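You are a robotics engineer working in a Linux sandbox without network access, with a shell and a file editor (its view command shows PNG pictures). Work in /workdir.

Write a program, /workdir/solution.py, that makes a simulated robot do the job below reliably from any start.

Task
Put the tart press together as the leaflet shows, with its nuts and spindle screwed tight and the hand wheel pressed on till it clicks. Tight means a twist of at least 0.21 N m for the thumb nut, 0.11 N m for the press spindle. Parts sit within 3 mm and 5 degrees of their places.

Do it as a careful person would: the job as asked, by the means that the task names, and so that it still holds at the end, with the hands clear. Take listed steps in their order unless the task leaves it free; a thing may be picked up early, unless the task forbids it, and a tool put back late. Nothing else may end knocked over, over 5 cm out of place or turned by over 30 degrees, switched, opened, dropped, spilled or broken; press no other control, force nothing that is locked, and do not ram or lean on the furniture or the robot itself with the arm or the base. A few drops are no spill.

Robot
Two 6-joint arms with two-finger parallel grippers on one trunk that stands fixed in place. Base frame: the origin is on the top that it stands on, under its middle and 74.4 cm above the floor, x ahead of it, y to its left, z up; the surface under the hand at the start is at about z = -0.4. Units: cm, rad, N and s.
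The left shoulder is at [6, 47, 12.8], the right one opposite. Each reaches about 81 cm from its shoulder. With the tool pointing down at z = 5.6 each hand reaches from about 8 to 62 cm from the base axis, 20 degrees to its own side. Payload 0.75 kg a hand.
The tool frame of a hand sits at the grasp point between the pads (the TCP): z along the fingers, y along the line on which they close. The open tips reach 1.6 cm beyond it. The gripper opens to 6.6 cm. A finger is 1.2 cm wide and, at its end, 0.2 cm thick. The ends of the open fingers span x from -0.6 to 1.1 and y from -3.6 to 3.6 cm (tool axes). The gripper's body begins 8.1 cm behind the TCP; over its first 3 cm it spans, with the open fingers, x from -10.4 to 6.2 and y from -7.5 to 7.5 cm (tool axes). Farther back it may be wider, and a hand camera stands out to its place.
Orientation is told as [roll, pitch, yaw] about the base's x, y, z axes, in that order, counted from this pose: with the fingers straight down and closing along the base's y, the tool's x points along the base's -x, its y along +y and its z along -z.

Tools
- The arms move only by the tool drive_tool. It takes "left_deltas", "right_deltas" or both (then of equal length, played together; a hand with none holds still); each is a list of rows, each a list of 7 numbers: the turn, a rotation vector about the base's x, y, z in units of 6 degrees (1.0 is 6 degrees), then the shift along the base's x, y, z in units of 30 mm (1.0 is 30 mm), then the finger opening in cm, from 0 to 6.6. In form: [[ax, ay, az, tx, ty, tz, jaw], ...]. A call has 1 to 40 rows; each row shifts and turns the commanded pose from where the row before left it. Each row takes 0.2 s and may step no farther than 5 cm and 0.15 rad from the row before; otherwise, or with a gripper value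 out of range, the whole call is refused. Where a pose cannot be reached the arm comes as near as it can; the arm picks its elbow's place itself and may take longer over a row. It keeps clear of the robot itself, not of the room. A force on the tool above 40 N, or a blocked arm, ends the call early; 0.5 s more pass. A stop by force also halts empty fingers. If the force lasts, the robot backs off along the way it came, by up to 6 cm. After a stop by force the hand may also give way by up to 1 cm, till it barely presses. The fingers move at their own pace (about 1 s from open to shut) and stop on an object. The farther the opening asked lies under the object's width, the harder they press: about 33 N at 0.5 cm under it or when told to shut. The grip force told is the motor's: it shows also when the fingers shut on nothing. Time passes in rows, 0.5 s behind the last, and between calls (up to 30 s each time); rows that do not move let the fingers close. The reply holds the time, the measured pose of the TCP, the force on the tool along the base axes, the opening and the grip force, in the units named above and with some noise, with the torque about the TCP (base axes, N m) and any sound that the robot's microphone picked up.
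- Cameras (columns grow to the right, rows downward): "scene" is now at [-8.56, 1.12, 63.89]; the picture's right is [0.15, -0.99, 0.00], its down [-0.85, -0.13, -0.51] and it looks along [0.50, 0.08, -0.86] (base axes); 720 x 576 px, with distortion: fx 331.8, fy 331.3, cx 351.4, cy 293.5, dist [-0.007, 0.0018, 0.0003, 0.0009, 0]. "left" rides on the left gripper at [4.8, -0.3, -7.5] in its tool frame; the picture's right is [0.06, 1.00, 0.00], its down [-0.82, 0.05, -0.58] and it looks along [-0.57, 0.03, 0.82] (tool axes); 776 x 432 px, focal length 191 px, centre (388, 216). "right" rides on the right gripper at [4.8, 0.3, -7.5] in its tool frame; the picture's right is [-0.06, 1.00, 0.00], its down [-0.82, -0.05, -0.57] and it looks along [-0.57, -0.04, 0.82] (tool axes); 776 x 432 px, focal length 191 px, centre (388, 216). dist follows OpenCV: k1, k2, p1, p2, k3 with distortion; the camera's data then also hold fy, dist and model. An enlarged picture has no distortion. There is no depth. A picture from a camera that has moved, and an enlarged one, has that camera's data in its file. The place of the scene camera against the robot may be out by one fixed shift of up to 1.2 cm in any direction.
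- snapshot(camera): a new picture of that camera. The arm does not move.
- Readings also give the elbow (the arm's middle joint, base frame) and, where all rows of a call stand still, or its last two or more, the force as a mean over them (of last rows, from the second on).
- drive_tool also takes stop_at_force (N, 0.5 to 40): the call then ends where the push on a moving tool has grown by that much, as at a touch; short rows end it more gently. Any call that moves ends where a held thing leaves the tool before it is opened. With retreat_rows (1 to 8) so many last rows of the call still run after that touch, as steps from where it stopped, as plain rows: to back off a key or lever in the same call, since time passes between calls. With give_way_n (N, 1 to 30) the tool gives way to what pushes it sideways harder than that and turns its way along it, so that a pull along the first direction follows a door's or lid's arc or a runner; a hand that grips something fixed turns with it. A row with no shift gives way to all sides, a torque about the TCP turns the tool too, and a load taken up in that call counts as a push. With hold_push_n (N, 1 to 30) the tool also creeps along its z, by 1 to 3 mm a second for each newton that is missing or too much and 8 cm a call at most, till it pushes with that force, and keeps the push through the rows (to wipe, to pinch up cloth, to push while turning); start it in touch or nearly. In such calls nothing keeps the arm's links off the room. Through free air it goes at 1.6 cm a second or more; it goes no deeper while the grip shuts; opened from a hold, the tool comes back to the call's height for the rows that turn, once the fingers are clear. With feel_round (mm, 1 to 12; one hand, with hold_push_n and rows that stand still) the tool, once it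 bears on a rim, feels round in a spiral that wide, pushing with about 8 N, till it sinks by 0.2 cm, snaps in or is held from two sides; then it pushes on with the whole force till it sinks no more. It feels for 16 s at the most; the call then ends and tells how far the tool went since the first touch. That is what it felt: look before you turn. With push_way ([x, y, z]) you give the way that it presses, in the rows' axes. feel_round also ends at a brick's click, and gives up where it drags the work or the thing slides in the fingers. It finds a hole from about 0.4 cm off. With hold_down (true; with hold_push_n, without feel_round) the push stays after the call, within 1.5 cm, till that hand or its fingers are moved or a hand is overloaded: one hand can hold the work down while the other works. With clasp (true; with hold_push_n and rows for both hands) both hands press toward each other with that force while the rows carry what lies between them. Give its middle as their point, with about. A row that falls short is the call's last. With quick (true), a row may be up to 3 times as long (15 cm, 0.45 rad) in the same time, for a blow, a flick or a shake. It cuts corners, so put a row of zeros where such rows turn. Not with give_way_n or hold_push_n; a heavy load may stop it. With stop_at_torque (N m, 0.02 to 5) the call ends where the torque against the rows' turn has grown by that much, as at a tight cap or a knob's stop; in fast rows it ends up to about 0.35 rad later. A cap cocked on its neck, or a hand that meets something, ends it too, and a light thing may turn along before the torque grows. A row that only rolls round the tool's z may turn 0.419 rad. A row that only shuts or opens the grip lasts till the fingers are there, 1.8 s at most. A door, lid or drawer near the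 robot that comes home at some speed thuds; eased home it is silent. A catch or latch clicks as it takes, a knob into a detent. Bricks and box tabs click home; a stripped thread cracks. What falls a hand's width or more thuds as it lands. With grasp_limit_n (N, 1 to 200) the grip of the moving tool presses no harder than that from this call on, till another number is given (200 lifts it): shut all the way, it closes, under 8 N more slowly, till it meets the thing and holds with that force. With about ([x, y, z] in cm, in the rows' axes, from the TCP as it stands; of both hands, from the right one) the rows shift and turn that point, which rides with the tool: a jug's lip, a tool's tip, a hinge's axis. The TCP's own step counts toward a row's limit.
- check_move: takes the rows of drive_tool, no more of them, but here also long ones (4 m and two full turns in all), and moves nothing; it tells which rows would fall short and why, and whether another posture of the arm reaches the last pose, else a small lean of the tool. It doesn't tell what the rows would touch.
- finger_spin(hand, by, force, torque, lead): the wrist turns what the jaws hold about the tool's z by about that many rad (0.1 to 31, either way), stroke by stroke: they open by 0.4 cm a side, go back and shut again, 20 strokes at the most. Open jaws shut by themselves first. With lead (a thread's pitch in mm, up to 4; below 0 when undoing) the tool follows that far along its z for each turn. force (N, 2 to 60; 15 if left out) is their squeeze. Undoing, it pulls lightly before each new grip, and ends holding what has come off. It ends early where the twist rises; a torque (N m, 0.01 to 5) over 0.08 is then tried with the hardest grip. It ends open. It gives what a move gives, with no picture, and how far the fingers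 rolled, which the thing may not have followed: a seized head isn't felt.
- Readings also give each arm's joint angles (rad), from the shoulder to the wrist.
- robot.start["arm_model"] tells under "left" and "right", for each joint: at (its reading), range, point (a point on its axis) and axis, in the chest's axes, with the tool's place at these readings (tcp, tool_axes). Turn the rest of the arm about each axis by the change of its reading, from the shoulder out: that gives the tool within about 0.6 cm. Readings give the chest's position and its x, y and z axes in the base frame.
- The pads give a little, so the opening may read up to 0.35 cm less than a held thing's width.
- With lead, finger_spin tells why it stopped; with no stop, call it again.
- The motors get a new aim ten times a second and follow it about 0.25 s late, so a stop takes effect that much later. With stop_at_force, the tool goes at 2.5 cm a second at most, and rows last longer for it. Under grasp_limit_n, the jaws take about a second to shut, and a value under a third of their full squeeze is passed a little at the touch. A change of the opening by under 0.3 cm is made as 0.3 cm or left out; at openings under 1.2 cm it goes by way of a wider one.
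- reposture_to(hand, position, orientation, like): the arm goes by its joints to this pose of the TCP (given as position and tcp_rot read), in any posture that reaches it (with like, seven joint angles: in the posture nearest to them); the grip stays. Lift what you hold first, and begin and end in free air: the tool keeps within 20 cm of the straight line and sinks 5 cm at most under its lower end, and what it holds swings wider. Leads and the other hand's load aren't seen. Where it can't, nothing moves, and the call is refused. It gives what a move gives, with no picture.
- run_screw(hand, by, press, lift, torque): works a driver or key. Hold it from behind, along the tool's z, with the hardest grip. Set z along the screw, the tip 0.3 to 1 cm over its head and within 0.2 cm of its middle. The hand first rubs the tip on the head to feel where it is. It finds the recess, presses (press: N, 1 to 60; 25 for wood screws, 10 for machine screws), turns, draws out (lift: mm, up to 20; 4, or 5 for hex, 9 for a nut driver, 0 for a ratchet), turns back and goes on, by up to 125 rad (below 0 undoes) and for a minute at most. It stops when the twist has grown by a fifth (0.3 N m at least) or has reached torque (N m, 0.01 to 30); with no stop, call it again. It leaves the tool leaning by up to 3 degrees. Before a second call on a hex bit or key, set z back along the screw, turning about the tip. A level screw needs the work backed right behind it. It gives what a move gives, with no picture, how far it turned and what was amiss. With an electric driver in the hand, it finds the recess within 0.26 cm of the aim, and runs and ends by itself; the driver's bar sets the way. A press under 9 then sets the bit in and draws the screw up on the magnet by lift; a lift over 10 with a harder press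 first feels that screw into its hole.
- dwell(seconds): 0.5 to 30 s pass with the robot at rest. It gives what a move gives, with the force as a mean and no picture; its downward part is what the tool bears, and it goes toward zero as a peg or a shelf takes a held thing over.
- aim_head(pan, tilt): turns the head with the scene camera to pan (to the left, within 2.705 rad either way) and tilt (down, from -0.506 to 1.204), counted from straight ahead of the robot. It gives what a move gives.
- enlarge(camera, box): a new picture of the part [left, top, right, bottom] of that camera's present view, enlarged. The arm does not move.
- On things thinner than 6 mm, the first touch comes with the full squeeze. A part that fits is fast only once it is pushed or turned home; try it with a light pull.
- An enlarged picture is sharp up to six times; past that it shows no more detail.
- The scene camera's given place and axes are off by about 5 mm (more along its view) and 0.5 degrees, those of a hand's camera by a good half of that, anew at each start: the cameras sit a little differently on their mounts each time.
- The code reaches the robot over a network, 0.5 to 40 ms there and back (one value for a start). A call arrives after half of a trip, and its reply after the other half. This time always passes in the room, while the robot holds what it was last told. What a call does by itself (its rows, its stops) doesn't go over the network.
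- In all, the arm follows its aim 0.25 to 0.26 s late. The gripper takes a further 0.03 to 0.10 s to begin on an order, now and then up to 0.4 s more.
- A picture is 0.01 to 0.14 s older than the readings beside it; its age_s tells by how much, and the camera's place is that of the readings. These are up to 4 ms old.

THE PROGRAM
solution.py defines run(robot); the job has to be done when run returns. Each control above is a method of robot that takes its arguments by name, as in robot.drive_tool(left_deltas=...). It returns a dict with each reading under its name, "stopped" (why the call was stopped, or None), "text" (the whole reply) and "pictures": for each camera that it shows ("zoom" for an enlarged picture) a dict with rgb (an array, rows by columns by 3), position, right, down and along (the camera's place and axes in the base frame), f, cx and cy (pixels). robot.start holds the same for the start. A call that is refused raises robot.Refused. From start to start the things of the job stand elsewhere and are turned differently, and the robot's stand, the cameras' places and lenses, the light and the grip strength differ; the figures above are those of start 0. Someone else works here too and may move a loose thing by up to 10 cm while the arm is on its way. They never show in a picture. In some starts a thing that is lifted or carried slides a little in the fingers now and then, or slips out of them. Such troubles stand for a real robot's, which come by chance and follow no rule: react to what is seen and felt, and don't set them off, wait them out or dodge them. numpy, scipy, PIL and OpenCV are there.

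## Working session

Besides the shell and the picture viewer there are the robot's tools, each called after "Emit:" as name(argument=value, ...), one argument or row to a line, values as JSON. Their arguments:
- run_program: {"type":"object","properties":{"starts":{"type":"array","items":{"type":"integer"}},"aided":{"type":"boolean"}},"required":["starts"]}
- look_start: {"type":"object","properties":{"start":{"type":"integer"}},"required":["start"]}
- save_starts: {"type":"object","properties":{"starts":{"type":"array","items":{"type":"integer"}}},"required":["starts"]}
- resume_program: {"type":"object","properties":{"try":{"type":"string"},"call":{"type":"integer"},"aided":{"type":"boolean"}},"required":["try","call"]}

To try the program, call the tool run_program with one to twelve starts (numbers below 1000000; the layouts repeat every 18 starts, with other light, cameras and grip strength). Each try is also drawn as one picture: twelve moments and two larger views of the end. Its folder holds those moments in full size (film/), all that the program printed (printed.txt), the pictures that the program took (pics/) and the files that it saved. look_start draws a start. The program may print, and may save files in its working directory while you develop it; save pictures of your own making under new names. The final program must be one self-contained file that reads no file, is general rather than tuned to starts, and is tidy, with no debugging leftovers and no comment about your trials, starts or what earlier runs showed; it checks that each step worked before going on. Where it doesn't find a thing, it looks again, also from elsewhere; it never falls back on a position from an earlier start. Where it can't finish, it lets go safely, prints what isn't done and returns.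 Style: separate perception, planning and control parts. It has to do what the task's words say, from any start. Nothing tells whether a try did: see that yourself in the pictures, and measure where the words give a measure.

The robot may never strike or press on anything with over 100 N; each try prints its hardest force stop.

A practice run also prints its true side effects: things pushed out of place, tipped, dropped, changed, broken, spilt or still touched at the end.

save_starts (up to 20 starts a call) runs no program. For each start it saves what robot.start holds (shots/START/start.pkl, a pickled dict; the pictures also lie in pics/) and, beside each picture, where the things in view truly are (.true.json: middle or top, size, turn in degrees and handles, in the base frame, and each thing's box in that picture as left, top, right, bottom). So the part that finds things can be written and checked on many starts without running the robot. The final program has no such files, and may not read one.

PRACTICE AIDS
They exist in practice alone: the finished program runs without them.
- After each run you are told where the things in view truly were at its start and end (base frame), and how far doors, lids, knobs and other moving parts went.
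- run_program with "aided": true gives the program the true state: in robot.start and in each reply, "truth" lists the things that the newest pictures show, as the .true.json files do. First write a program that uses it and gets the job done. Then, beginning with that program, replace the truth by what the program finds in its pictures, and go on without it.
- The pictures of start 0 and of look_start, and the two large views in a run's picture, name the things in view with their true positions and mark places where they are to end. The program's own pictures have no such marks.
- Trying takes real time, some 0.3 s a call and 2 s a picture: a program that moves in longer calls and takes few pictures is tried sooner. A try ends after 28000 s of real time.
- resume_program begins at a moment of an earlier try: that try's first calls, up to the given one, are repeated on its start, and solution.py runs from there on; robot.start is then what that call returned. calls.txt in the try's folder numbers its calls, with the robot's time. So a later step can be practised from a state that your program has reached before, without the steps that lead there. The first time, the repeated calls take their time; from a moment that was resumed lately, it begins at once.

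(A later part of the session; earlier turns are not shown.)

```bash
cd /workdir && cat src/k_task.py
```

```text
# ======================================================================
# The job
# ======================================================================

# A step of the leaflet: the part, its places along the base, and the kind of thing that guides it.  Then the heights
# of its foot: when it is home, where it meets its guide, from where it comes straight down, and how far above home
# it ends for the time being, because the hand can go no lower or its thread begins.  Then the force that sends it
# home, and the twist that makes it tight.
Step = collections.namedtuple("Step", "kind places guide foot entry clear gap push twist", defaults=(0.0, TOUCH, 0.0))
STEPS = (Step("peg", SEATS, "base", 2.2, 2.8, 2.8, push=24),
         Step("die", SEATS, "peg", 2.8, 4.0, 5.4, push=18),
         Step("tin", SEATS, "die", 4.02, 4.6, 5.4, gap=0.45),
         Step("spring", PILLARS, "base", 2.18, SHOULDER_TOP, STUD_TOP, gap=1.0),
         Step("plate", (0,), "base", 9.2, SHOULDER_TOP, STUD_TOP),
         Step("bush", PILLARS, "base", 9.2, SHOULDER_TOP, STUD_TOP, push=24),
         Step("punch", SEATS, "plate", 6.88, 8.9, 10.4),
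         Step("bar", (0,), "punch", 11.4, 12.4, 12.4),
         Step("bridge", (0,), "base", SHOULDER_TOP, STUD_TOP, STUD_TOP),
         Step("nut", PILLARS, "base", 15.65, STUD_TOP, STUD_TOP, gap=0.75, twist=0.21),
         Step("spindle", (0,), "bridge", 12.68, 16.45, 16.45, gap=1.09, twist=0.11),
         Step("wheel", (0,), "spindle", 18.5, 19.7, 19.7, push=FIRM_PUSH))
PUSH_FITS = ("peg", "bush", "wheel")
# The tops on which a dropped part may come to lie: their heights, and half their lengths and widths.
LEDGES = {"base": (2.3, (12.5, 5.5)), "plate": (10.4, (11.6, 2.8)), "bridge": (15.65, (11.6, 1.8))}
# The spindle lies on its side, and is stood in the block so that it can be gripped along its axis.
STAND_UP = Step("spindle", (0,), "block", 0.45, 2.9, 2.9)


class Fitter(Worker):
    """Takes parts and puts them in their places."""

    # ---- taking

    def sees(self, hand, thing, *spreads):
        """Looks closely at a thing, allowing for a narrow spread and then for a wide one, which needs a better match."""
        for spread, clearly in zip(spreads, (0.7, 0.77)):
            before = thing.local
            self.world.loosen(thing, np.multiply(spread, (1, 1, 1, 1, 1, thing.local[2, 2] < 0.9 or not thing.shape.round)))
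            middle = carried(self.world.pose(thing), thing.shape.middle)
            if self.look(hand, [thing], 1.6 if thing.shape.bound < 4 else 1.15, middle).get(thing, 0) > clearly:
                return True
            thing.local = before
        return False

    def lose(self, thing, reason):
        self.world.refuted.append((thing.kind, self.world.pose(thing)[:3, 3]))
        self.world.forget(thing)
        self.in_doubt = True
        raise Setback(f"the {thing.kind} {reason}")

    def hover(self, thing, choice, rise=PICK_RISE):
        """Brings the open fingers over a thing and looks at it."""
        hand, thing.grip = self.hands[choice.hand], choice.grip
        hand.jaw = openings(thing.grip)[1]
        self.travel(hand, self.room(hand).above(choice.tool, rise))
        if not self.sees(hand, thing, (0.15, 0.15, 0, 0, 0, 0.02), (0.5, 0.5, 0.1, 0.02, 0.02, 0.1)):
            self.lose(thing, "isn't where it was")
        return hand

    def inspect(self, thing):
        """Looks at a thing on the press from as near as a hand comes."""
        frame = self.world.pose(thing)
        for height in (2, 6, 10):
            choice = Planner(self.world, thing).reaching(upright(frame[:3, 3] + height * UP, yaw_of(frame)))
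            if choice.cost < np.inf:
                return self.hover(thing, choice)
        return self.lose(thing, "is out of reach")

    def reach_for(self, thing, choice, rise=PICK_RISE):
        """Brings the open fingers down round a thing."""
        before = self.world.pose(thing)
        hand = self.hover(thing, choice, rise)
        if self.in_doubt:
            raise Setback(f"something near the {thing.kind} has moved")
        tool = self.world.pose(thing) @ inverse(before) @ choice.tool
        if thing.holder and thing.shape.round:
            tool = pose(tool[:3, 3], choice.tool[:3, :3])
        above = self.room(hand).above(tool, rise)
        if np.abs(hand.miss(above, UP)[:2]).max() > 0.7:
            self.glide(hand, above)
        if self.descend(hand, tool, UP, 0.0) > 0.3:
            raise Setback(f"the {thing.kind} isn't free to be gripped")
        return hand

    def squeeze(self, hand, thing, force):
        hand.relax(0.5)
        hand.set_jaw(0.0, force)
        if not -0.6 < hand.opening - thing.grip.width < 0.25:
            raise Setback(f"the {thing.kind} was missed by the fingers")

    def grip(self, thing, choice):
        hand, world = self.reach_for(thing, choice), self.world
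        self.squeeze(hand, thing, thing.grip.force)
        held = inverse(hand.tool) @ world.pose(thing)
        held[1, 3] -= carried(held, UP * thing.grip.height)[1]
        thing.suspect = thing.holder is world.base
        world.put(thing, hand.name, hand.tool @ held, (0.06, 0.04, 0.05, 0.02, 0.02, 0.02))
        return hand

    def take(self, thing, choice):
        hand = self.grip(thing, choice)
        self.glide(hand, self.room(hand).above(hand.tool, PICK_RISE))
        self.check_hold(hand)

    def check_hold(self, hand):
        """Finds how the held thing sits in the fingers."""
        thing = hand.load
        if not (self.sees(hand, thing, (0.06, 0.02, 0.08, 0.01, 0.03, 0.01), (0.4, 0.03, 0.4, 0.03, 0.25, 0.03))
                or thing.suspect):
            thing.suspect = True
            raise Setback(f"the {thing.kind} can't be made out in the fingers")

    # ---- putting down

    def tool_for(self, hand, frame):
        """The pose of the tool that puts what it holds at a pose, with the least turn."""
        thing = hand.load
        now = self.world.pose(thing)
        if thing.shape.round:
            frame = pose(frame[:3, 3], turn_between(now[:3, 2], frame[:3, 2]) @ now[:3, :3])
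        elif frame[:3, 0] @ now[:3, 0] < 0:
            frame = frame @ upright((0, 0, 0), np.pi)
        return frame @ inverse(thing.local)

    def bring_over(self, hand, goal):
        """Carries the held thing to where it can come straight down on a goal."""
        thing = hand.load
        for _ in range(3):
            held, choice = thing.local, Planner(self.world, thing).hovering(goal)
            if choice.cost == np.inf:
                raise Setback(f"the {thing.kind} can't be put down as it is held")
            self.travel(hand, choice.tool)
            self.check_hold(hand)
            if np.abs(carried(held, thing.shape.skin) - carried(thing.local, thing.shape.skin)).max() < 0.4:
                return

    def insert(self, hand, step, x):
        """Lines the held thing up just above the height at which it meets its guide, and lowers it."""
        thing, entry = hand.load, step.entry - step.foot
        lowest = step.gap if step.gap and not step.twist else step.gap - 0.6
        for attempt in range(3):
            self.descend(hand, self.tool_for(hand, self.goal(step, x).pose), thing.local[:3, 3], entry + 0.9)
            self.check_hold(hand)
            tool, foot = self.tool_for(hand, self.goal(step, x).pose), thing.local[:3, 3]
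            if np.abs(hand.miss(tool, foot) * (4, 4, 0, 40, 40, 50)).max() > 1:
                self.glide(hand, raised(tool, entry + 1.6))
                self.glide(hand, raised(tool, entry + 1.0))
            if step.kind == "tin":
                lowest = max(step.clear + 0.2 - tip_height(tool, hand.opening), 0.1)
            self.descend(hand, tool, foot, max(entry, lowest))
            height = self.descend(hand, tool, foot, lowest, 0.0, TOUCH + 5 * attempt)
            if step.push > TOUCH and height < entry - 0.1:
                height = self.descend(hand, tool, foot, lowest, 0.0, step.push)
            self.world.loosen(self.holder(step), (0.08, 0.08, 0, 0, 0, 0.008))
            if height - max(step.gap, lowest) < np.clip(step.clear - step.foot - step.gap - 0.25, 0.15, 0.6):
                return
            self.glide(hand, raised(hand.tool, entry + 1.6 - height), free=False)
        thing.suspect = True
        raise Setback(f"the {thing.kind} doesn't go home")

    def withdraw(self, hand, thing):
        """Takes the hand off a thing, and looks where that rests."""
        hand.relax()
        hand.set_jaw(openings(thing.grip)[1])
        self.glide(hand, raised(hand.tool, PICK_RISE))
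        near = (0.08, 0.08, 0.2, 0.025, 0.025, 0.02) if thing.holder else (0.2, 0.2, 0.01, 0.003, 0.003, 0.04)
        if not self.sees(hand, thing, near, np.multiply(near, (5, 5, 4, 10, 10, 4))):
            self.lose(thing, "isn't where it was put")

    def rise(self, hand, step):
        """Lifts the hand and what it holds straight off the press."""
        lowest = self.world.pose(hand.load)[:3, 3] if hand.load else carried(hand.tool, UP)
        if within(np.abs(carried(inverse(self.world.pose(self.world.base)), lowest)), (0, 0), (13, 5)):
            self.glide(hand, raised(hand.tool, max(step.clear + 2 - lowest[2], 0)))

    def release(self, hand, holder, frame):
        thing = hand.load
        thing.suspect = False
        self.world.put(thing, holder, self.tool_for(hand, frame) @ thing.local, np.zeros(6))
        self.withdraw(hand, thing)

    def press(self, thing, step, x):
        """Presses a push fit home with the fingertips."""
        grip, home = GRIPS[thing.kind], self.goal(step, x).pose
        top = raised(home, thing.shape.height - grip.height + grip.depth + TIP_PADDING)
        choice = Planner(self.world, thing).reaching(top)
        if choice.cost == np.inf:
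            raise Setback(f"no hand can press the {thing.kind}")
        hand = self.hands[choice.hand]
        hand.jaw = 1.0 if thing.kind == "peg" else 2.2
        self.travel(hand, raised(choice.tool, PICK_RISE - 0.7))
        self.look(hand)
        tool = self.goal(step, x).pose @ inverse(home) @ choice.tool
        self.descend(hand, tool, UP, thing.local[2, 3] - step.foot + 0.3)
        self.descend(hand, tool, UP, -0.7, 0.0, FIRM_PUSH + 2)
        felt = tip_height(hand.tool, hand.opening) - thing.shape.height - step.foot
        self.world.put(thing, self.world.base, raised(self.goal(step, x).pose, max(felt, 0)), np.zeros(6))
        self.glide(hand, raised(hand.tool, 1.0), free=False)
        self.withdraw(hand, thing)
        if felt < -0.5:
            raise Setback(f"the fingertips went past the {thing.kind}")

    def put_down(self, hand, stop):
        self.bring_over(hand, stop)
        if self.in_doubt:
            raise Setback("something on the table has moved")
        self.descend(hand, self.tool_for(hand, stop.pose), hand.load.local[:3, 3], 0.6)
        self.descend(hand, self.tool_for(hand, stop.pose), hand.load.local[:3, 3], -0.8, 0.0)
        self.release(hand, None, stop.pose)

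    # ---- screwing

    def steady(self, hand, thing):
        """Brings the fingertips back to a part on its thread, since rolling shakes the joints out of place."""
        for i in range(10):
            lean = angle_between(-hand.tool[:3, 2], UP)
            pad = carried(hand.tool, UP * (FINGER_SECTIONS[0, 0] - thing.grip.depth))
            miss = self.world.pose(thing)[:3, 3] + UP * (thing.grip.height + 0.15 + lean) - pad
            if np.abs(miss).max() < (0.17 if i else 0.25):
                break
            hand.nudge(np.clip(miss * (0.5, 0.5, 0.8), -0.25, 0.25))
        hand.relax(0.5)

    def regrip(self, hand, thing, roll, force):
        """Lets go of a part on its thread, turns the last joint to an angle, and grips the part again."""
        hand.set_jaw(openings(thing.grip)[1])
        self.steady(hand, thing)
        hand.roll(roll)
        self.world.loosen(self.world.base, (0.03, 0.03, 0, 0, 0, 0.003))
        if not self.sees(hand, thing, (0, 0, 0.15, 0, 0, 0), (0.05, 0.05, 0.4, 0.03, 0.03, 0)):
            self.lose(thing, "has left its thread")
        self.steady(hand, thing)
        self.squeeze(hand, thing, force)

    def tighten(self, hand, thing, twist):
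        """Turns a seated part on with a firm grip.  Tells whether it bore the twist on top of the wrist's friction."""
        self.regrip(hand, thing, -0.5, HARDEST)
        felt = [0.0, 0.0]
        while hand.aim[5] < 0.7 and np.mean(felt[-2:]) < 1.5 * twist + 0.1:
            hand.roll(hand.aim[5] + (0.07 if len(felt) > 4 and np.mean(felt[-2:]) < 0.09 else 0.03))
            felt.append(hand.twist)
        return np.convolve(felt[-6:], (0.5, 0.5)).max() > twist + 0.12

    def stroke(self, hand, thing, step):
        """Turns a part on with a grip so light that it slips once the part is seated.  Tells whether it is."""
        first, last = self.room(hand, [thing]).rolls(hand.angles, openings(thing.grip)[1])
        near = thing.local[2, 3] < step.foot + 0.38
        self.regrip(hand, thing, first, 12 if near else 8)
        level = hand.tool[2, 3]
        if thing.local[2, 3] > step.foot + step.gap - 0.2:
            hand.nudge(-0.35 * UP)
        for angle in np.linspace(first, last, 5 if near else 2)[1:]:
            hand.roll(angle)
            if hand.twist > 0.13 or abs(hand.tool[2, 3] - level) > 0.4:
                return near
        return thing.local[2, 3] < step.foot + 0.03

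    def screw(self, thing, step):
        """Runs a part down its thread and tightens it."""
        hand = self.reach_for(thing, Planner(self.world, thing).spinning(self.world.pose(thing)), SPIN_RISE)
        for count in range(1, 31):
            if (self.stroke(hand, thing, step) or count % 12 == 0) and self.tighten(hand, thing, step.twist):
                hand.set_jaw(openings(thing.grip)[1])
                self.glide(hand, raised(hand.tool, SPIN_RISE))
                return
        raise Setback(f"the {thing.kind} turns without end")

    # ---- the leaflet's steps

    def holder(self, step):
        return self.world.block if step is STAND_UP else self.world.base

    def goal(self, step, x):
        """Where a part belongs, given where its guides truly are."""
        offsets = [thing.local[:2, 3] - (thing.place, 0) for thing in self.world.of_kind(step.guide)
                   if thing.place is not None and abs(thing.place - x) < 4]
        place = np.r_[np.mean(offsets or [(0, 0)], 0) + (x, 0), step.foot]
        return Goal(self.world.pose(self.holder(step)) @ pose(place), step.clear - step.foot + 2.0, step.gap,
                    1.25 if step is STAND_UP else 0.45)

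    def fit(self, hand, step, x):
        self.bring_over(hand, self.goal(step, x))
        self.insert(hand, step, x)
        self.release(hand, self.holder(step), raised(self.goal(step, x).pose, step.gap * bool(step.twist)))
        self.rise(hand, step)

    def finish(self, thing, step, x):
        """Screws or presses home a part that is on its guide, and checks that it sits in its place."""
        def unclicked():
            return step.kind == "wheel" and not any(hand.clicks for hand in self.hands.values())

        if step.twist:
            self.screw(thing, step)
        elif step.kind in ("peg", "bush") or unclicked():
            self.press(thing, step, x)
        turn = 0.0 if thing.shape.round else wrapped(yaw_of(thing.local), np.pi)
        if (np.linalg.norm(thing.local[:3, 3] - (x, 0, step.foot)) < 0.3 and not unclicked()
                and max(angle_between(thing.local[:3, 2], UP), abs(turn)) < np.radians(5)):
            thing.place = x

    def take_stock(self, step, x):
        """Looks again for all things; for a missing part of this step also at its place, in the block and on the press."""
        world = self.world
        missing = [thing for thing in world.of_kind(step.kind) if not thing.known]
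        self.survey()
        self.in_doubt = False
        for thing in missing:
            for guide in [step] + [STAND_UP] * (step.kind == "spindle"):
                heights = np.linspace(guide.foot, guide.entry, 1 + int(guide.entry - guide.foot))
                leans = (0, 0.3, 0.6) if thing.shape.round and len(heights) < 5 else (0,)
                rests = [pose(UP * (height + lean), rotation((lean, 0, 0))) for height in heights for lean in leans]
                self.rummage(thing, self.holder(guide), x, (2, 2), rests)
            for kind, (height, span) in LEDGES.items():
                if kind == "base" or world.of_kind(kind)[0].place is not None:
                    self.rummage(thing, world.base, 0, span, [raised(rest, height) for rest in thing.shape.rests])
        self.search(toppled=True)

    def part_for(self, step, x):
        """The part that is in hand, or else the free one nearest to a place."""
        if self.in_doubt:
            self.take_stock(step, x)
        world, place = self.world, self.goal(step, x).pose[:3, 3]
        things = [thing for thing in world.of_kind(step.kind) if thing.known and thing.place is None]
        if not things or not world.base.known:
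            self.in_doubt = True
            raise Setback(f"no {step.kind if world.base.known else 'base'} is to be seen")
        return min(things, key=lambda thing: (thing.holder not in HANDS, flat_distance(world.pose(thing)[:3, 3], place)))

    def move(self, thing, step, x):
        """Takes a part to its place, or to a stop on the way there."""
        if step.kind == "spindle" and abs(thing.local[2, 2]) < 0.87:
            step = STAND_UP
        planner, goal = Planner(self.world, thing), self.goal(step, x)
        if thing.holder not in HANDS:
            choice = planner.first_grasp(self.world.pose(thing), goal)
            if choice.cost == np.inf:
                self.lose(thing, "offers no grasp")
            self.take(thing, choice)
        hand = self.hands[thing.holder]
        self.rise(hand, step)
        stop = planner.next_stop(goal)
        if stop is goal:
            self.fit(hand, step, x)
        else:
            thing.stopovers += 1
            self.put_down(hand, stop)

    def advance(self, step, x):
        """Does the next thing that brings a part toward a place."""
        def on_guide():
            return (thing.holder is self.world.base and flat_distance(thing.local[:3, 3], (x, 0)) < 0.3
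                    and thing.local[2, 3] < step.entry + 0.1 and thing.local[2, 2] > 0.985)

        thing = self.part_for(step, x)
        if thing.holder is self.world.base and not (on_guide() and self.world.doubt(thing, thing.holder).max() < 0.25):
            self.inspect(thing)
        if not on_guide() or not (step.twist or step.kind in PUSH_FITS or thing.local[2, 3] < step.foot + 0.3):
            self.move(thing, step, x)
        if on_guide():
            self.finish(thing, step, x)
        if thing.holder is self.world.base and thing.place is None:
            raise Setback(f"the {thing.kind} doesn't sit in its place")

    def recover(self, step):
        """Frees the hands after a setback."""
        for hand in self.hands.values():
            if hand.load:
                hand.call("dwell", seconds=1.5)
                if hand.opening < 0.5 * hand.load.grip.width:
                    self.world.forget(hand.load)
                    self.in_doubt = True
            if not hand.load and hand.jaw == 0:
                hand.relax()
                hand.set_jaw(min(hand.opening + 1.3, 6.6))
            if hand.tool[2, 3] < STUD_TOP + 5:
                self.glide(hand, raised(hand.tool, 2.0))
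            self.rise(hand, step)

    def is_done(self, step, x):
        return any(thing.place == x for thing in self.world.of_kind(step.kind))

    def accomplish(self, step, x):
        self.world.mishaps.clear()
        self.world.refuted.clear()
        for hand in self.hands.values():
            hand.clicks = 0
        for _ in range(14):
            if self.is_done(step, x):
                return
            try:
                self.advance(step, x)
            except (Setback, self.robot.Refused) as setback:
                print(f"Setback: {setback}.")
                self.world.mishaps.append(self.last_goal)
                with contextlib.suppress(Setback, self.robot.Refused):
                    self.recover(step)

    def assemble(self):
        for step in STEPS:
            for x in step.places:
                self.accomplish(step, x)
                if not self.is_done(step, x):
                    return

    def stand_back(self):
        """Puts down whatever is still held and takes the hands clear."""
        for hand in sorted(self.hands.values(), key=lambda hand: not hand.load) * 2:
            with contextlib.suppress(Setback, self.robot.Refused):
                if hand.load:
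                    self.put_down(hand, Planner(self.world, hand.load).any_stop())
                self.park(hand)


def run(robot):
    fitter = Fitter(robot)
    fitter.get_ready()
    fitter.assemble()
    fitter.stand_back()
    undone = [step.kind for step in STEPS for x in step.places if not fitter.is_done(step, x)]
    print("Not fitted: " + ", ".join(undone) + "." if undone else "The press is put together.")
```

```bash
cd /workdir && cat src/i_control.py src/j_work.py
```

```text
# ======================================================================
# Control
# ======================================================================

class Hand:
    """Drives one arm.  Its joints sag and stick, so each is aimed past its goal by as much as it will lag."""

    # The lags of the joints while their angles fall and while they rise, and what gravity's lever adds to them.
    LAGS = np.array([(-2.0, -2.1, -11.5, -1.4, -6.0, -2.0), (2.0, 7.7, 2.5, 1.4, 2.0, 2.0)]) * 1e-3
    SAGS = np.array([(0, -34.5, 0, -11, -4, 0), (0, -10.6, 0, -11, -4, 0)]) * 1e-3

    def __init__(self, robot, world, name):
        self.robot, self.world, self.name, self.arm = robot, world, name, world.arms[name]
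        self.aim, self.jaw = self.angles + self.lags(self.angles).mean(0), min(self.opening, 6.6)
        self.reply, self.moves, self.clicks = robot.start, 0, 0

    @property
    def angles(self):
        return self.world.angles[self.name]

    @property
    def opening(self):
        return self.world.openings[self.name]

    @property
    def tool(self):
        return self.world.pose(self.name)

    @property
    def load(self):
        return next((thing for thing in self.world.known() if thing.holder == self.name), None)

    @property
    def push(self):
        """The upward force on the tool, less the share of the false radial force that a stretched arm shows."""
        outward, _, upward = self.reply[self.name + "_ft_force"] @ about_z(self.angles[0])
        return upward - 0.2 * max(outward - 10, 0)

    @property
    def twist(self):
        """The torque with which the hand turns a thing clockwise about the vertical."""
        return self.reply[self.name + "_wrist_torque"][2]

    def lags(self, angles):
        return self.LAGS + self.SAGS * self.arm.levers(angles)

    def call(self, control, **arguments):
        self.reply = getattr(self.robot, control)(**arguments)
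        self.clicks += any(word in str(self.reply.get("heard")) for word in ("click", "snap"))
        for hand in HANDS:
            self.world.arm_moved(hand, self.world.arms[hand].read(self.reply), self.reply[hand + "_grip_width"])
        return self.reply

    def play(self, aims, most_turn=0.148, **options):
        """Plays a row for each set of angles.  Tells why the arm was stopped, if it was."""
        rows, tools = [], [self.arm.forward(aim) for aim in [self.aim, *aims]]
        for a, b in zip(tools, tools[1:]):
            turn, shift = rotation_vector(b[:3, :3] @ a[:3, :3].T), (b - a)[:3, 3]
            parts = 1 + int(max(np.linalg.norm(turn) / most_turn, np.linalg.norm(shift) / 4.95))
            rows += [[*map(float, np.r_[turn / np.radians(6), shift / 3] / parts), float(self.jaw)]] * parts
        self.aim = np.array(aims[-1])
        for first in range(0, len(rows), 40):
            stopped = self.call("drive_tool", **{self.name + "_deltas": rows[first:first + 40]}, **options)["stopped"]
            if stopped:
                self.aim, self.moves = self.angles + np.clip(0, *self.lags(self.angles)), 0
                return stopped
        return None

    def send(self, aims, **options):
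        stopped = self.play(aims, **options)
        if stopped:
            raise Setback(f"the {self.name} arm was {stopped}")

    def follow(self, corners, pace=1.0, free=True):
        """Goes through sets of angles.  In free air, where the joints end up shows where their aim truly is."""
        start = self.angles
        low, high = self.lags(start)
        aims, rising, last = [], np.clip((self.aim - start - low) / (high - low), 0, 1), start
        for angles in self._timed(np.array([start, *corners]), pace):
            moving = np.abs(angles - last) > 3e-4
            rising, last = np.where(moving, angles > last, rising), np.where(moving, angles, last)
            low, high = self.lags(angles)
            aims.append(angles + low + rising * (high - low))
        self.send(aims + aims[-1:])
        if free:
            off = np.linalg.norm(twist_between(*map(self.arm.forward, (self.angles, corners[-1]))) * (1, 1, 1, 20, 20, 20))
            lag = self.aim - self.angles
            due = np.where(np.abs(self.angles - start) > 1e-3, low + rising * (high - low), np.clip(lag, low, high))
            self.moves = 1 + self.moves * (off < 1.5)
            self.aim += (due - lag) / min(self.moves, 4)
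            if off > 3.0:
                raise Setback(f"the {self.name} arm ended {off:.0f} cm off")

    def _timed(self, corners, pace):
        """The angles at which each row ends, for a smooth start and stop."""
        dense = np.vstack([corners[:1]] + [np.linspace(a, b, 2 + int(np.abs(b - a).max() / 0.05))[1:]
                                          for a, b in zip(corners, corners[1:])])
        tools = [self.arm.forward(angles) for angles in dense]
        twists = np.array([twist_between(a, b) for a, b in zip(tools, tools[1:])])
        lengths = np.max([np.linalg.norm(twists[:, :3], axis=1) / 4.2, np.linalg.norm(twists[:, 3:], axis=1) / 0.135,
                          np.abs(np.diff(dense, axis=0)).max(1) / 0.16], 0) / pace
        stretched = np.abs(np.diff(dense[:, 1:3], axis=0)).max(1) / (0.16 * np.clip(dense[1:, 2] - self.arm.kink, 0.3, 2) ** 2)
        clock = np.r_[0, np.cumsum(np.maximum(lengths, stretched) + 1e-9)]
        count = int(np.ceil(clock[-1] + min(clock[-1], 1.6)))
        speeds = np.minimum(1, np.minimum(0.5 + 0.5 * np.arange(count), 0.25 + 0.4 * np.arange(count)[::-1]))
        times = np.cumsum(speeds) / speeds.sum() * clock[-1]
        return np.array([np.interp(times, clock, column) for column in dense.T]).T

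    def miss(self, goal, point):
        """How far a point of the tool is from where a goal puts it, and the turn that is left."""
        tool = self.tool
        return np.r_[carried(goal, point) - carried(tool, point), rotation_vector(goal[:3, :3] @ tool[:3, :3].T)]

    def nudge(self, shift, turn=0.0):
        """Shifts the aim a little and turns it about the vertical.  Tells why the arm was stopped, if it was."""
        aim = self.arm.forward(self.aim)
        angles = self.arm.solve(pose(aim[:3, 3] + shift, about_z(turn) @ aim[:3, :3]))
        if angles is None:
            raise Setback(f"the {self.name} arm reaches no farther")
        return self.play([angles] * 2)

    def roll(self, angle):
        """Turns the last joint to an angle.  With open fingers, that shakes the other joints toward their true aim."""
        start, end = self.angles, np.r_[self.aim[:5], angle]
        self.send(np.linspace(self.aim, end, 2 + int(abs(angle - self.aim[5]) / 0.39))[1:], most_turn=0.41)
        if self.jaw:
            self.aim[:5] += (self.angles - start)[:5]

    def relax(self, share=1.0):
        """Takes the strain off the joints, if one is aimed farther off than a share of what it sticks by."""
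        low, high = self.lags(self.angles)
        easy = self.angles + (low + high) / 2
        if (np.abs(self.aim - easy) > share * (high - low) / 2 + 0.003)[:5].any():
            self.send([easy])

    def set_jaw(self, opening, force=HARDEST):
        self.jaw = opening
        self.send([self.aim] * 2, grasp_limit_n=force)


# ======================================================================
# Looking and moving about
# ======================================================================

# Readings of the upward force that tell a touch from the joints' friction, and that send a push fit home.
TOUCH, FIRM_PUSH = 11.0, 32.0


class Worker:
    """Moves the hands about the table and keeps the world's estimate up to date."""

    HEAD = {"pan": 0.3, "tilt": 1.02}
    REST_BEARINGS = {"left": -2.45, "right": 2.45}
    STAGES = (("leaflet",), ("base",), ("peg", "die", "spring", "plate", "bush", "punch", "bar", "bridge", "nut", "wheel"),
              ("tin", "block"), ("spindle",))

    def __init__(self, robot):
        self.robot, self.world = robot, World(robot.start)
        self.hands = {name: Hand(robot, self.world, name) for name in HANDS}
        self.in_doubt, self.last_goal, self.overview = False, np.zeros(6), None

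    # ---- moving

    def room(self, hand, ignored=()):
        return Room(self.world, hand.name, ignored)

    def rest_angles(self, hand):
        room = self.room(hand)
        return room.solve(room.posture(self.REST_BEARINGS[hand.name], 30, 23))

    def park(self, hand):
        if np.abs(hand.angles - self.rest_angles(hand)).max() > 0.3:
            self.go(hand, self.rest_angles(hand))

    def go(self, hand, angles):
        self.last_goal = angles
        router = Router(self.room(hand), hand.angles, angles, max(hand.opening, hand.jaw), hand.load)
        hand.follow(router.route(), 0.75 if hand.load else 1.0)

    def travel(self, hand, tool):
        room, opening = self.room(hand), hand.jaw or hand.opening
        angles = room.solve(tool, -0.04)
        if angles is None or min(room.hand_gap(tool, opening, opening), room.arm_gap(angles, opening)) < -0.3:
            raise Setback(f"the {hand.name} arm has no room")
        for other in self.hands.values():
            if other is not hand:
                self.park(other)
        self.go(hand, angles)

    def glide(self, hand, tool, free=True):
        corners = self.room(hand).line(hand.tool, tool)
        if corners and np.abs(tool - hand.tool).max() > 1e-6:
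            hand.follow(corners, 0.3, free)

    def descend(self, hand, tool, point, height, steer=0.7, firmest=TOUCH):
        """Brings a point of the tool down to a height over where a pose puts it, or till it is borne by a force.
        On the way it steers by a share of its error.  Tells the height reached."""
        miss, lag, clicks = hand.miss(tool, point), 0.0, hand.clicks
        for i in range(80):
            left = -miss[2] - height
            if left < 0.08 or lag > 3.0 or hand.clicks > clicks or hand.push > (firmest if lag else max(firmest, 20)):
                break
            if left > (1.6 if i or not steer else 1.0) and hand.push < TOUCH:
                stride = max(left - 1.1, 0.6) if steer else min(left - 1.1, 1.3)
                self.glide(hand, raised(tool, -miss[2] - stride), steer > 0)
            else:
                stride = 0.2 if hand.push > 25 else 0.28 if lag else min(left, 0.28)
                if hand.nudge((*steer * miss[:2], -stride), steer * miss[5] * (abs(miss[5]) > 0.006)):
                    return -hand.miss(tool, point)[2]
            before, miss = miss, hand.miss(tool, point)
            sunk = miss[2] - before[2]
            lag = lag + stride - sunk if sunk < 0.6 * stride else 0.0
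        return -miss[2]

    # ---- looking

    def picture(self, hand, zoom=1.0, at=None):
        if zoom == 1:
            return Picture(hand.name, self.robot.snapshot(camera=hand.name)["pictures"][hand.name])
        whole = Picture(hand.name, self.robot.start["pictures"][hand.name])
        size = whole.size / zoom
        corner = np.clip(whole.pixels(carried(inverse(self.world.camera(whole)), at)) - size / 2, 0, whole.size - size)
        box = [int(n) for n in np.r_[corner, corner + size]]
        return Picture(hand.name, self.robot.enlarge(camera=hand.name, box=box)["pictures"]["zoom"])

    def scene_picture(self):
        whole, tiles = Picture("scene", self.robot.start["pictures"]["scene"]), []
        size = np.minimum(np.array([0.78, 0.66]) * whole.focal, whole.size * (0.343, 0.4))
        for place in itertools.product((-1.48, -0.5, 0.48), (-0.99, -0.01)):
            corner = np.clip(whole.size / 2 + size * place, 0, whole.size - size)
            box = [int(n) for n in np.r_[corner, corner + size]]
            tiles.append(self.robot.enlarge(camera="scene", box=box)["pictures"]["zoom"])
        return self.world.cover_robot(Picture("scene", joined(tiles)))

    def look(self, hand, focus=(), zoom=1.0, at=None):
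        """Fits the things on the table, then the press, then each thing in focus.  Tells how well each was seen."""
        world = self.world
        picture = world.cover_robot(self.picture(hand, zoom, at))
        others = [thing for thing in world.known() if thing not in focus and thing.holder not in HANDS]
        press = [thing for thing in others if world.base in (thing, thing.holder)]
        seen = world.fit(picture, [thing for thing in others if thing not in press])
        seen.update(world.fit_press(picture, press))
        for thing in focus:
            seen.update(world.fit(picture, [thing]))
        self.note_absences(picture, {thing: seen[thing] for thing in others if thing in seen})
        return seen

    def note_absences(self, picture, seen):
        """Forgets the loose things that a picture ought to show plainly, but doesn't."""
        for thing, met in seen.items():
            if met < World.SEEN and thing.holder is None and thing.kind != "leaflet":
                share = self.world.shown_edges(picture, thing.shape, self.world.pose(thing), thing)[1]
                distance = np.linalg.norm((self.world.pose(thing) - self.world.camera(picture))[:3, 3])
                if share > 0.6 and thing.shape.bound * picture.focal / distance > 10:
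                    self.world.forget(thing)
                    self.in_doubt = True

    def detect(self, view, toppled=False):
        """Looks in a view for the things whose places aren't known."""
        def rests_of(kind):
            return SHAPES[kind].rests if toppled else SHAPES[kind].rests[:1]

        for kinds in self.STAGES:
            missing = [thing for thing in self.world.things if thing.kind in kinds and not thing.known]
            found = view.find(missing, rests_of) if missing else {}
            for thing, find in found.items():
                thing.score, lying = find.score, 0.05 * (find.pose[2, 2] < 0.9)
                frame = find.pose if lying else upright(find.pose[:3, 3], yaw_of(find.pose))
                self.world.put(thing, None, frame, (10, 10, lying, lying, lying, 0.3 * (lying or not thing.shape.round)))
            self.world.fit(view.picture, list(found), search=False, most=len(found))

    def survey(self):
        """Looks over the whole table from the head."""
        for hand in self.hands.values():
            with contextlib.suppress(Setback):
                if not hand.load:
                    self.park(hand)
        self.overview = None
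        picture = self.scene_picture()
        loose = [thing for thing in self.world.known() if thing.holder is None]
        self.note_absences(picture, self.world.fit(picture, loose, most=len(loose)))
        self.overview = View(self.world, picture)
        for _ in range(2):
            self.detect(self.overview, toppled=bool(loose))
        self.world.chart(*self.overview.terrain())

    def calibrate(self, hand):
        """Learns the arm's errors from a few different views of the table."""
        places = [self.world.pose(thing)[:3, 3] for thing in self.world.known()]
        way = np.median(places, 0) - hand.arm.shoulder
        for i, (bearing, *posture) in enumerate(((0, 30, 26, 0, 0), (0.25, 42, 24, 0.9, 0.1), (-0.25, 42, 24, -0.9, 0.3),
                                                 (0, 28, 22, 0, -0.25), (0.1, 47, 23, 0.3, 0.15))):
            with contextlib.suppress(Setback):
                self.travel(hand, self.room(hand).posture(np.arctan2(way[1], way[0]) + bearing, *posture))
                picture = self.picture(hand)
                if i == 0:
                    self.world.fit_fingers(picture)
                self.world.fit(self.world.cover_robot(picture), self.world.known(), most=14)

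    def search(self, toppled=False):
        """Looks for missing things from the hands, where the head cannot see."""
        for name, bearing, reach in (("left", 1.0, 18), ("left", 0.2, 45), ("left", 1.6, 20), ("left", 0.2, 20),
                                     ("left", -0.6, 45), ("left", -1.2, 25), ("right", 0.2, 20), ("right", 0.8, 45),
                                     ("right", 1.4, 25)):
            if all(thing.known for thing in self.world.things):
                return
            hand = self.hands[name]
            with contextlib.suppress(Setback):
                self.travel(hand, self.room(hand).posture(bearing, reach, 22))
                self.look(hand)
                self.detect(View(self.world, self.world.cover_robot(self.picture(hand))), toppled)
                self.world.chart(*self.overview.terrain())

    def rummage(self, thing, holder, x, span, rests):
        """Looks in the head's last picture for a thing that rests on another, within a span of a place along that,
        unless it has been found plainly elsewhere."""
        if thing.score > 0.72:
            return
        frame, reach = self.world.pose(holder) @ pose((x, 0, 0)), np.hypot(*span)
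        among = [other for other in self.world.known() if other is thing or other.kind == "leaflet"
                 or holder in (other, other.holder) and other.kind != thing.kind]
        find = self.overview.find([thing], lambda kind: rests, frame[:2, 3] - reach, frame[:2, 3] + reach, among).get(thing)
        if find and find.score > thing.score and within(np.abs(carried(inverse(frame) @ find.pose, thing.shape.middle)),
                                                        (0, 0), span):
            thing.score = find.score
            self.world.put(thing, holder, find.pose, (0.4, 0.4, 0.5, 0.12, 0.12, 0.1))

    def unfold(self):
        """Swings the arms out of the head's view."""
        for hand in self.hands.values():
            room = self.room(hand)
            for _ in range(3):
                with contextlib.suppress(Setback):
                    if abs(hand.angles[0] - self.REST_BEARINGS[hand.name]) > 0.2:
                        hand.follow([room.solve(room.posture(hand.angles[0], 28, 29)), self.rest_angles(hand)])

    def get_ready(self):
        self.unfold()
        self.robot.aim_head(**self.HEAD)
        self.survey()
        for hand in reversed(self.hands.values()):
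            self.calibrate(hand)
        self.search()
```

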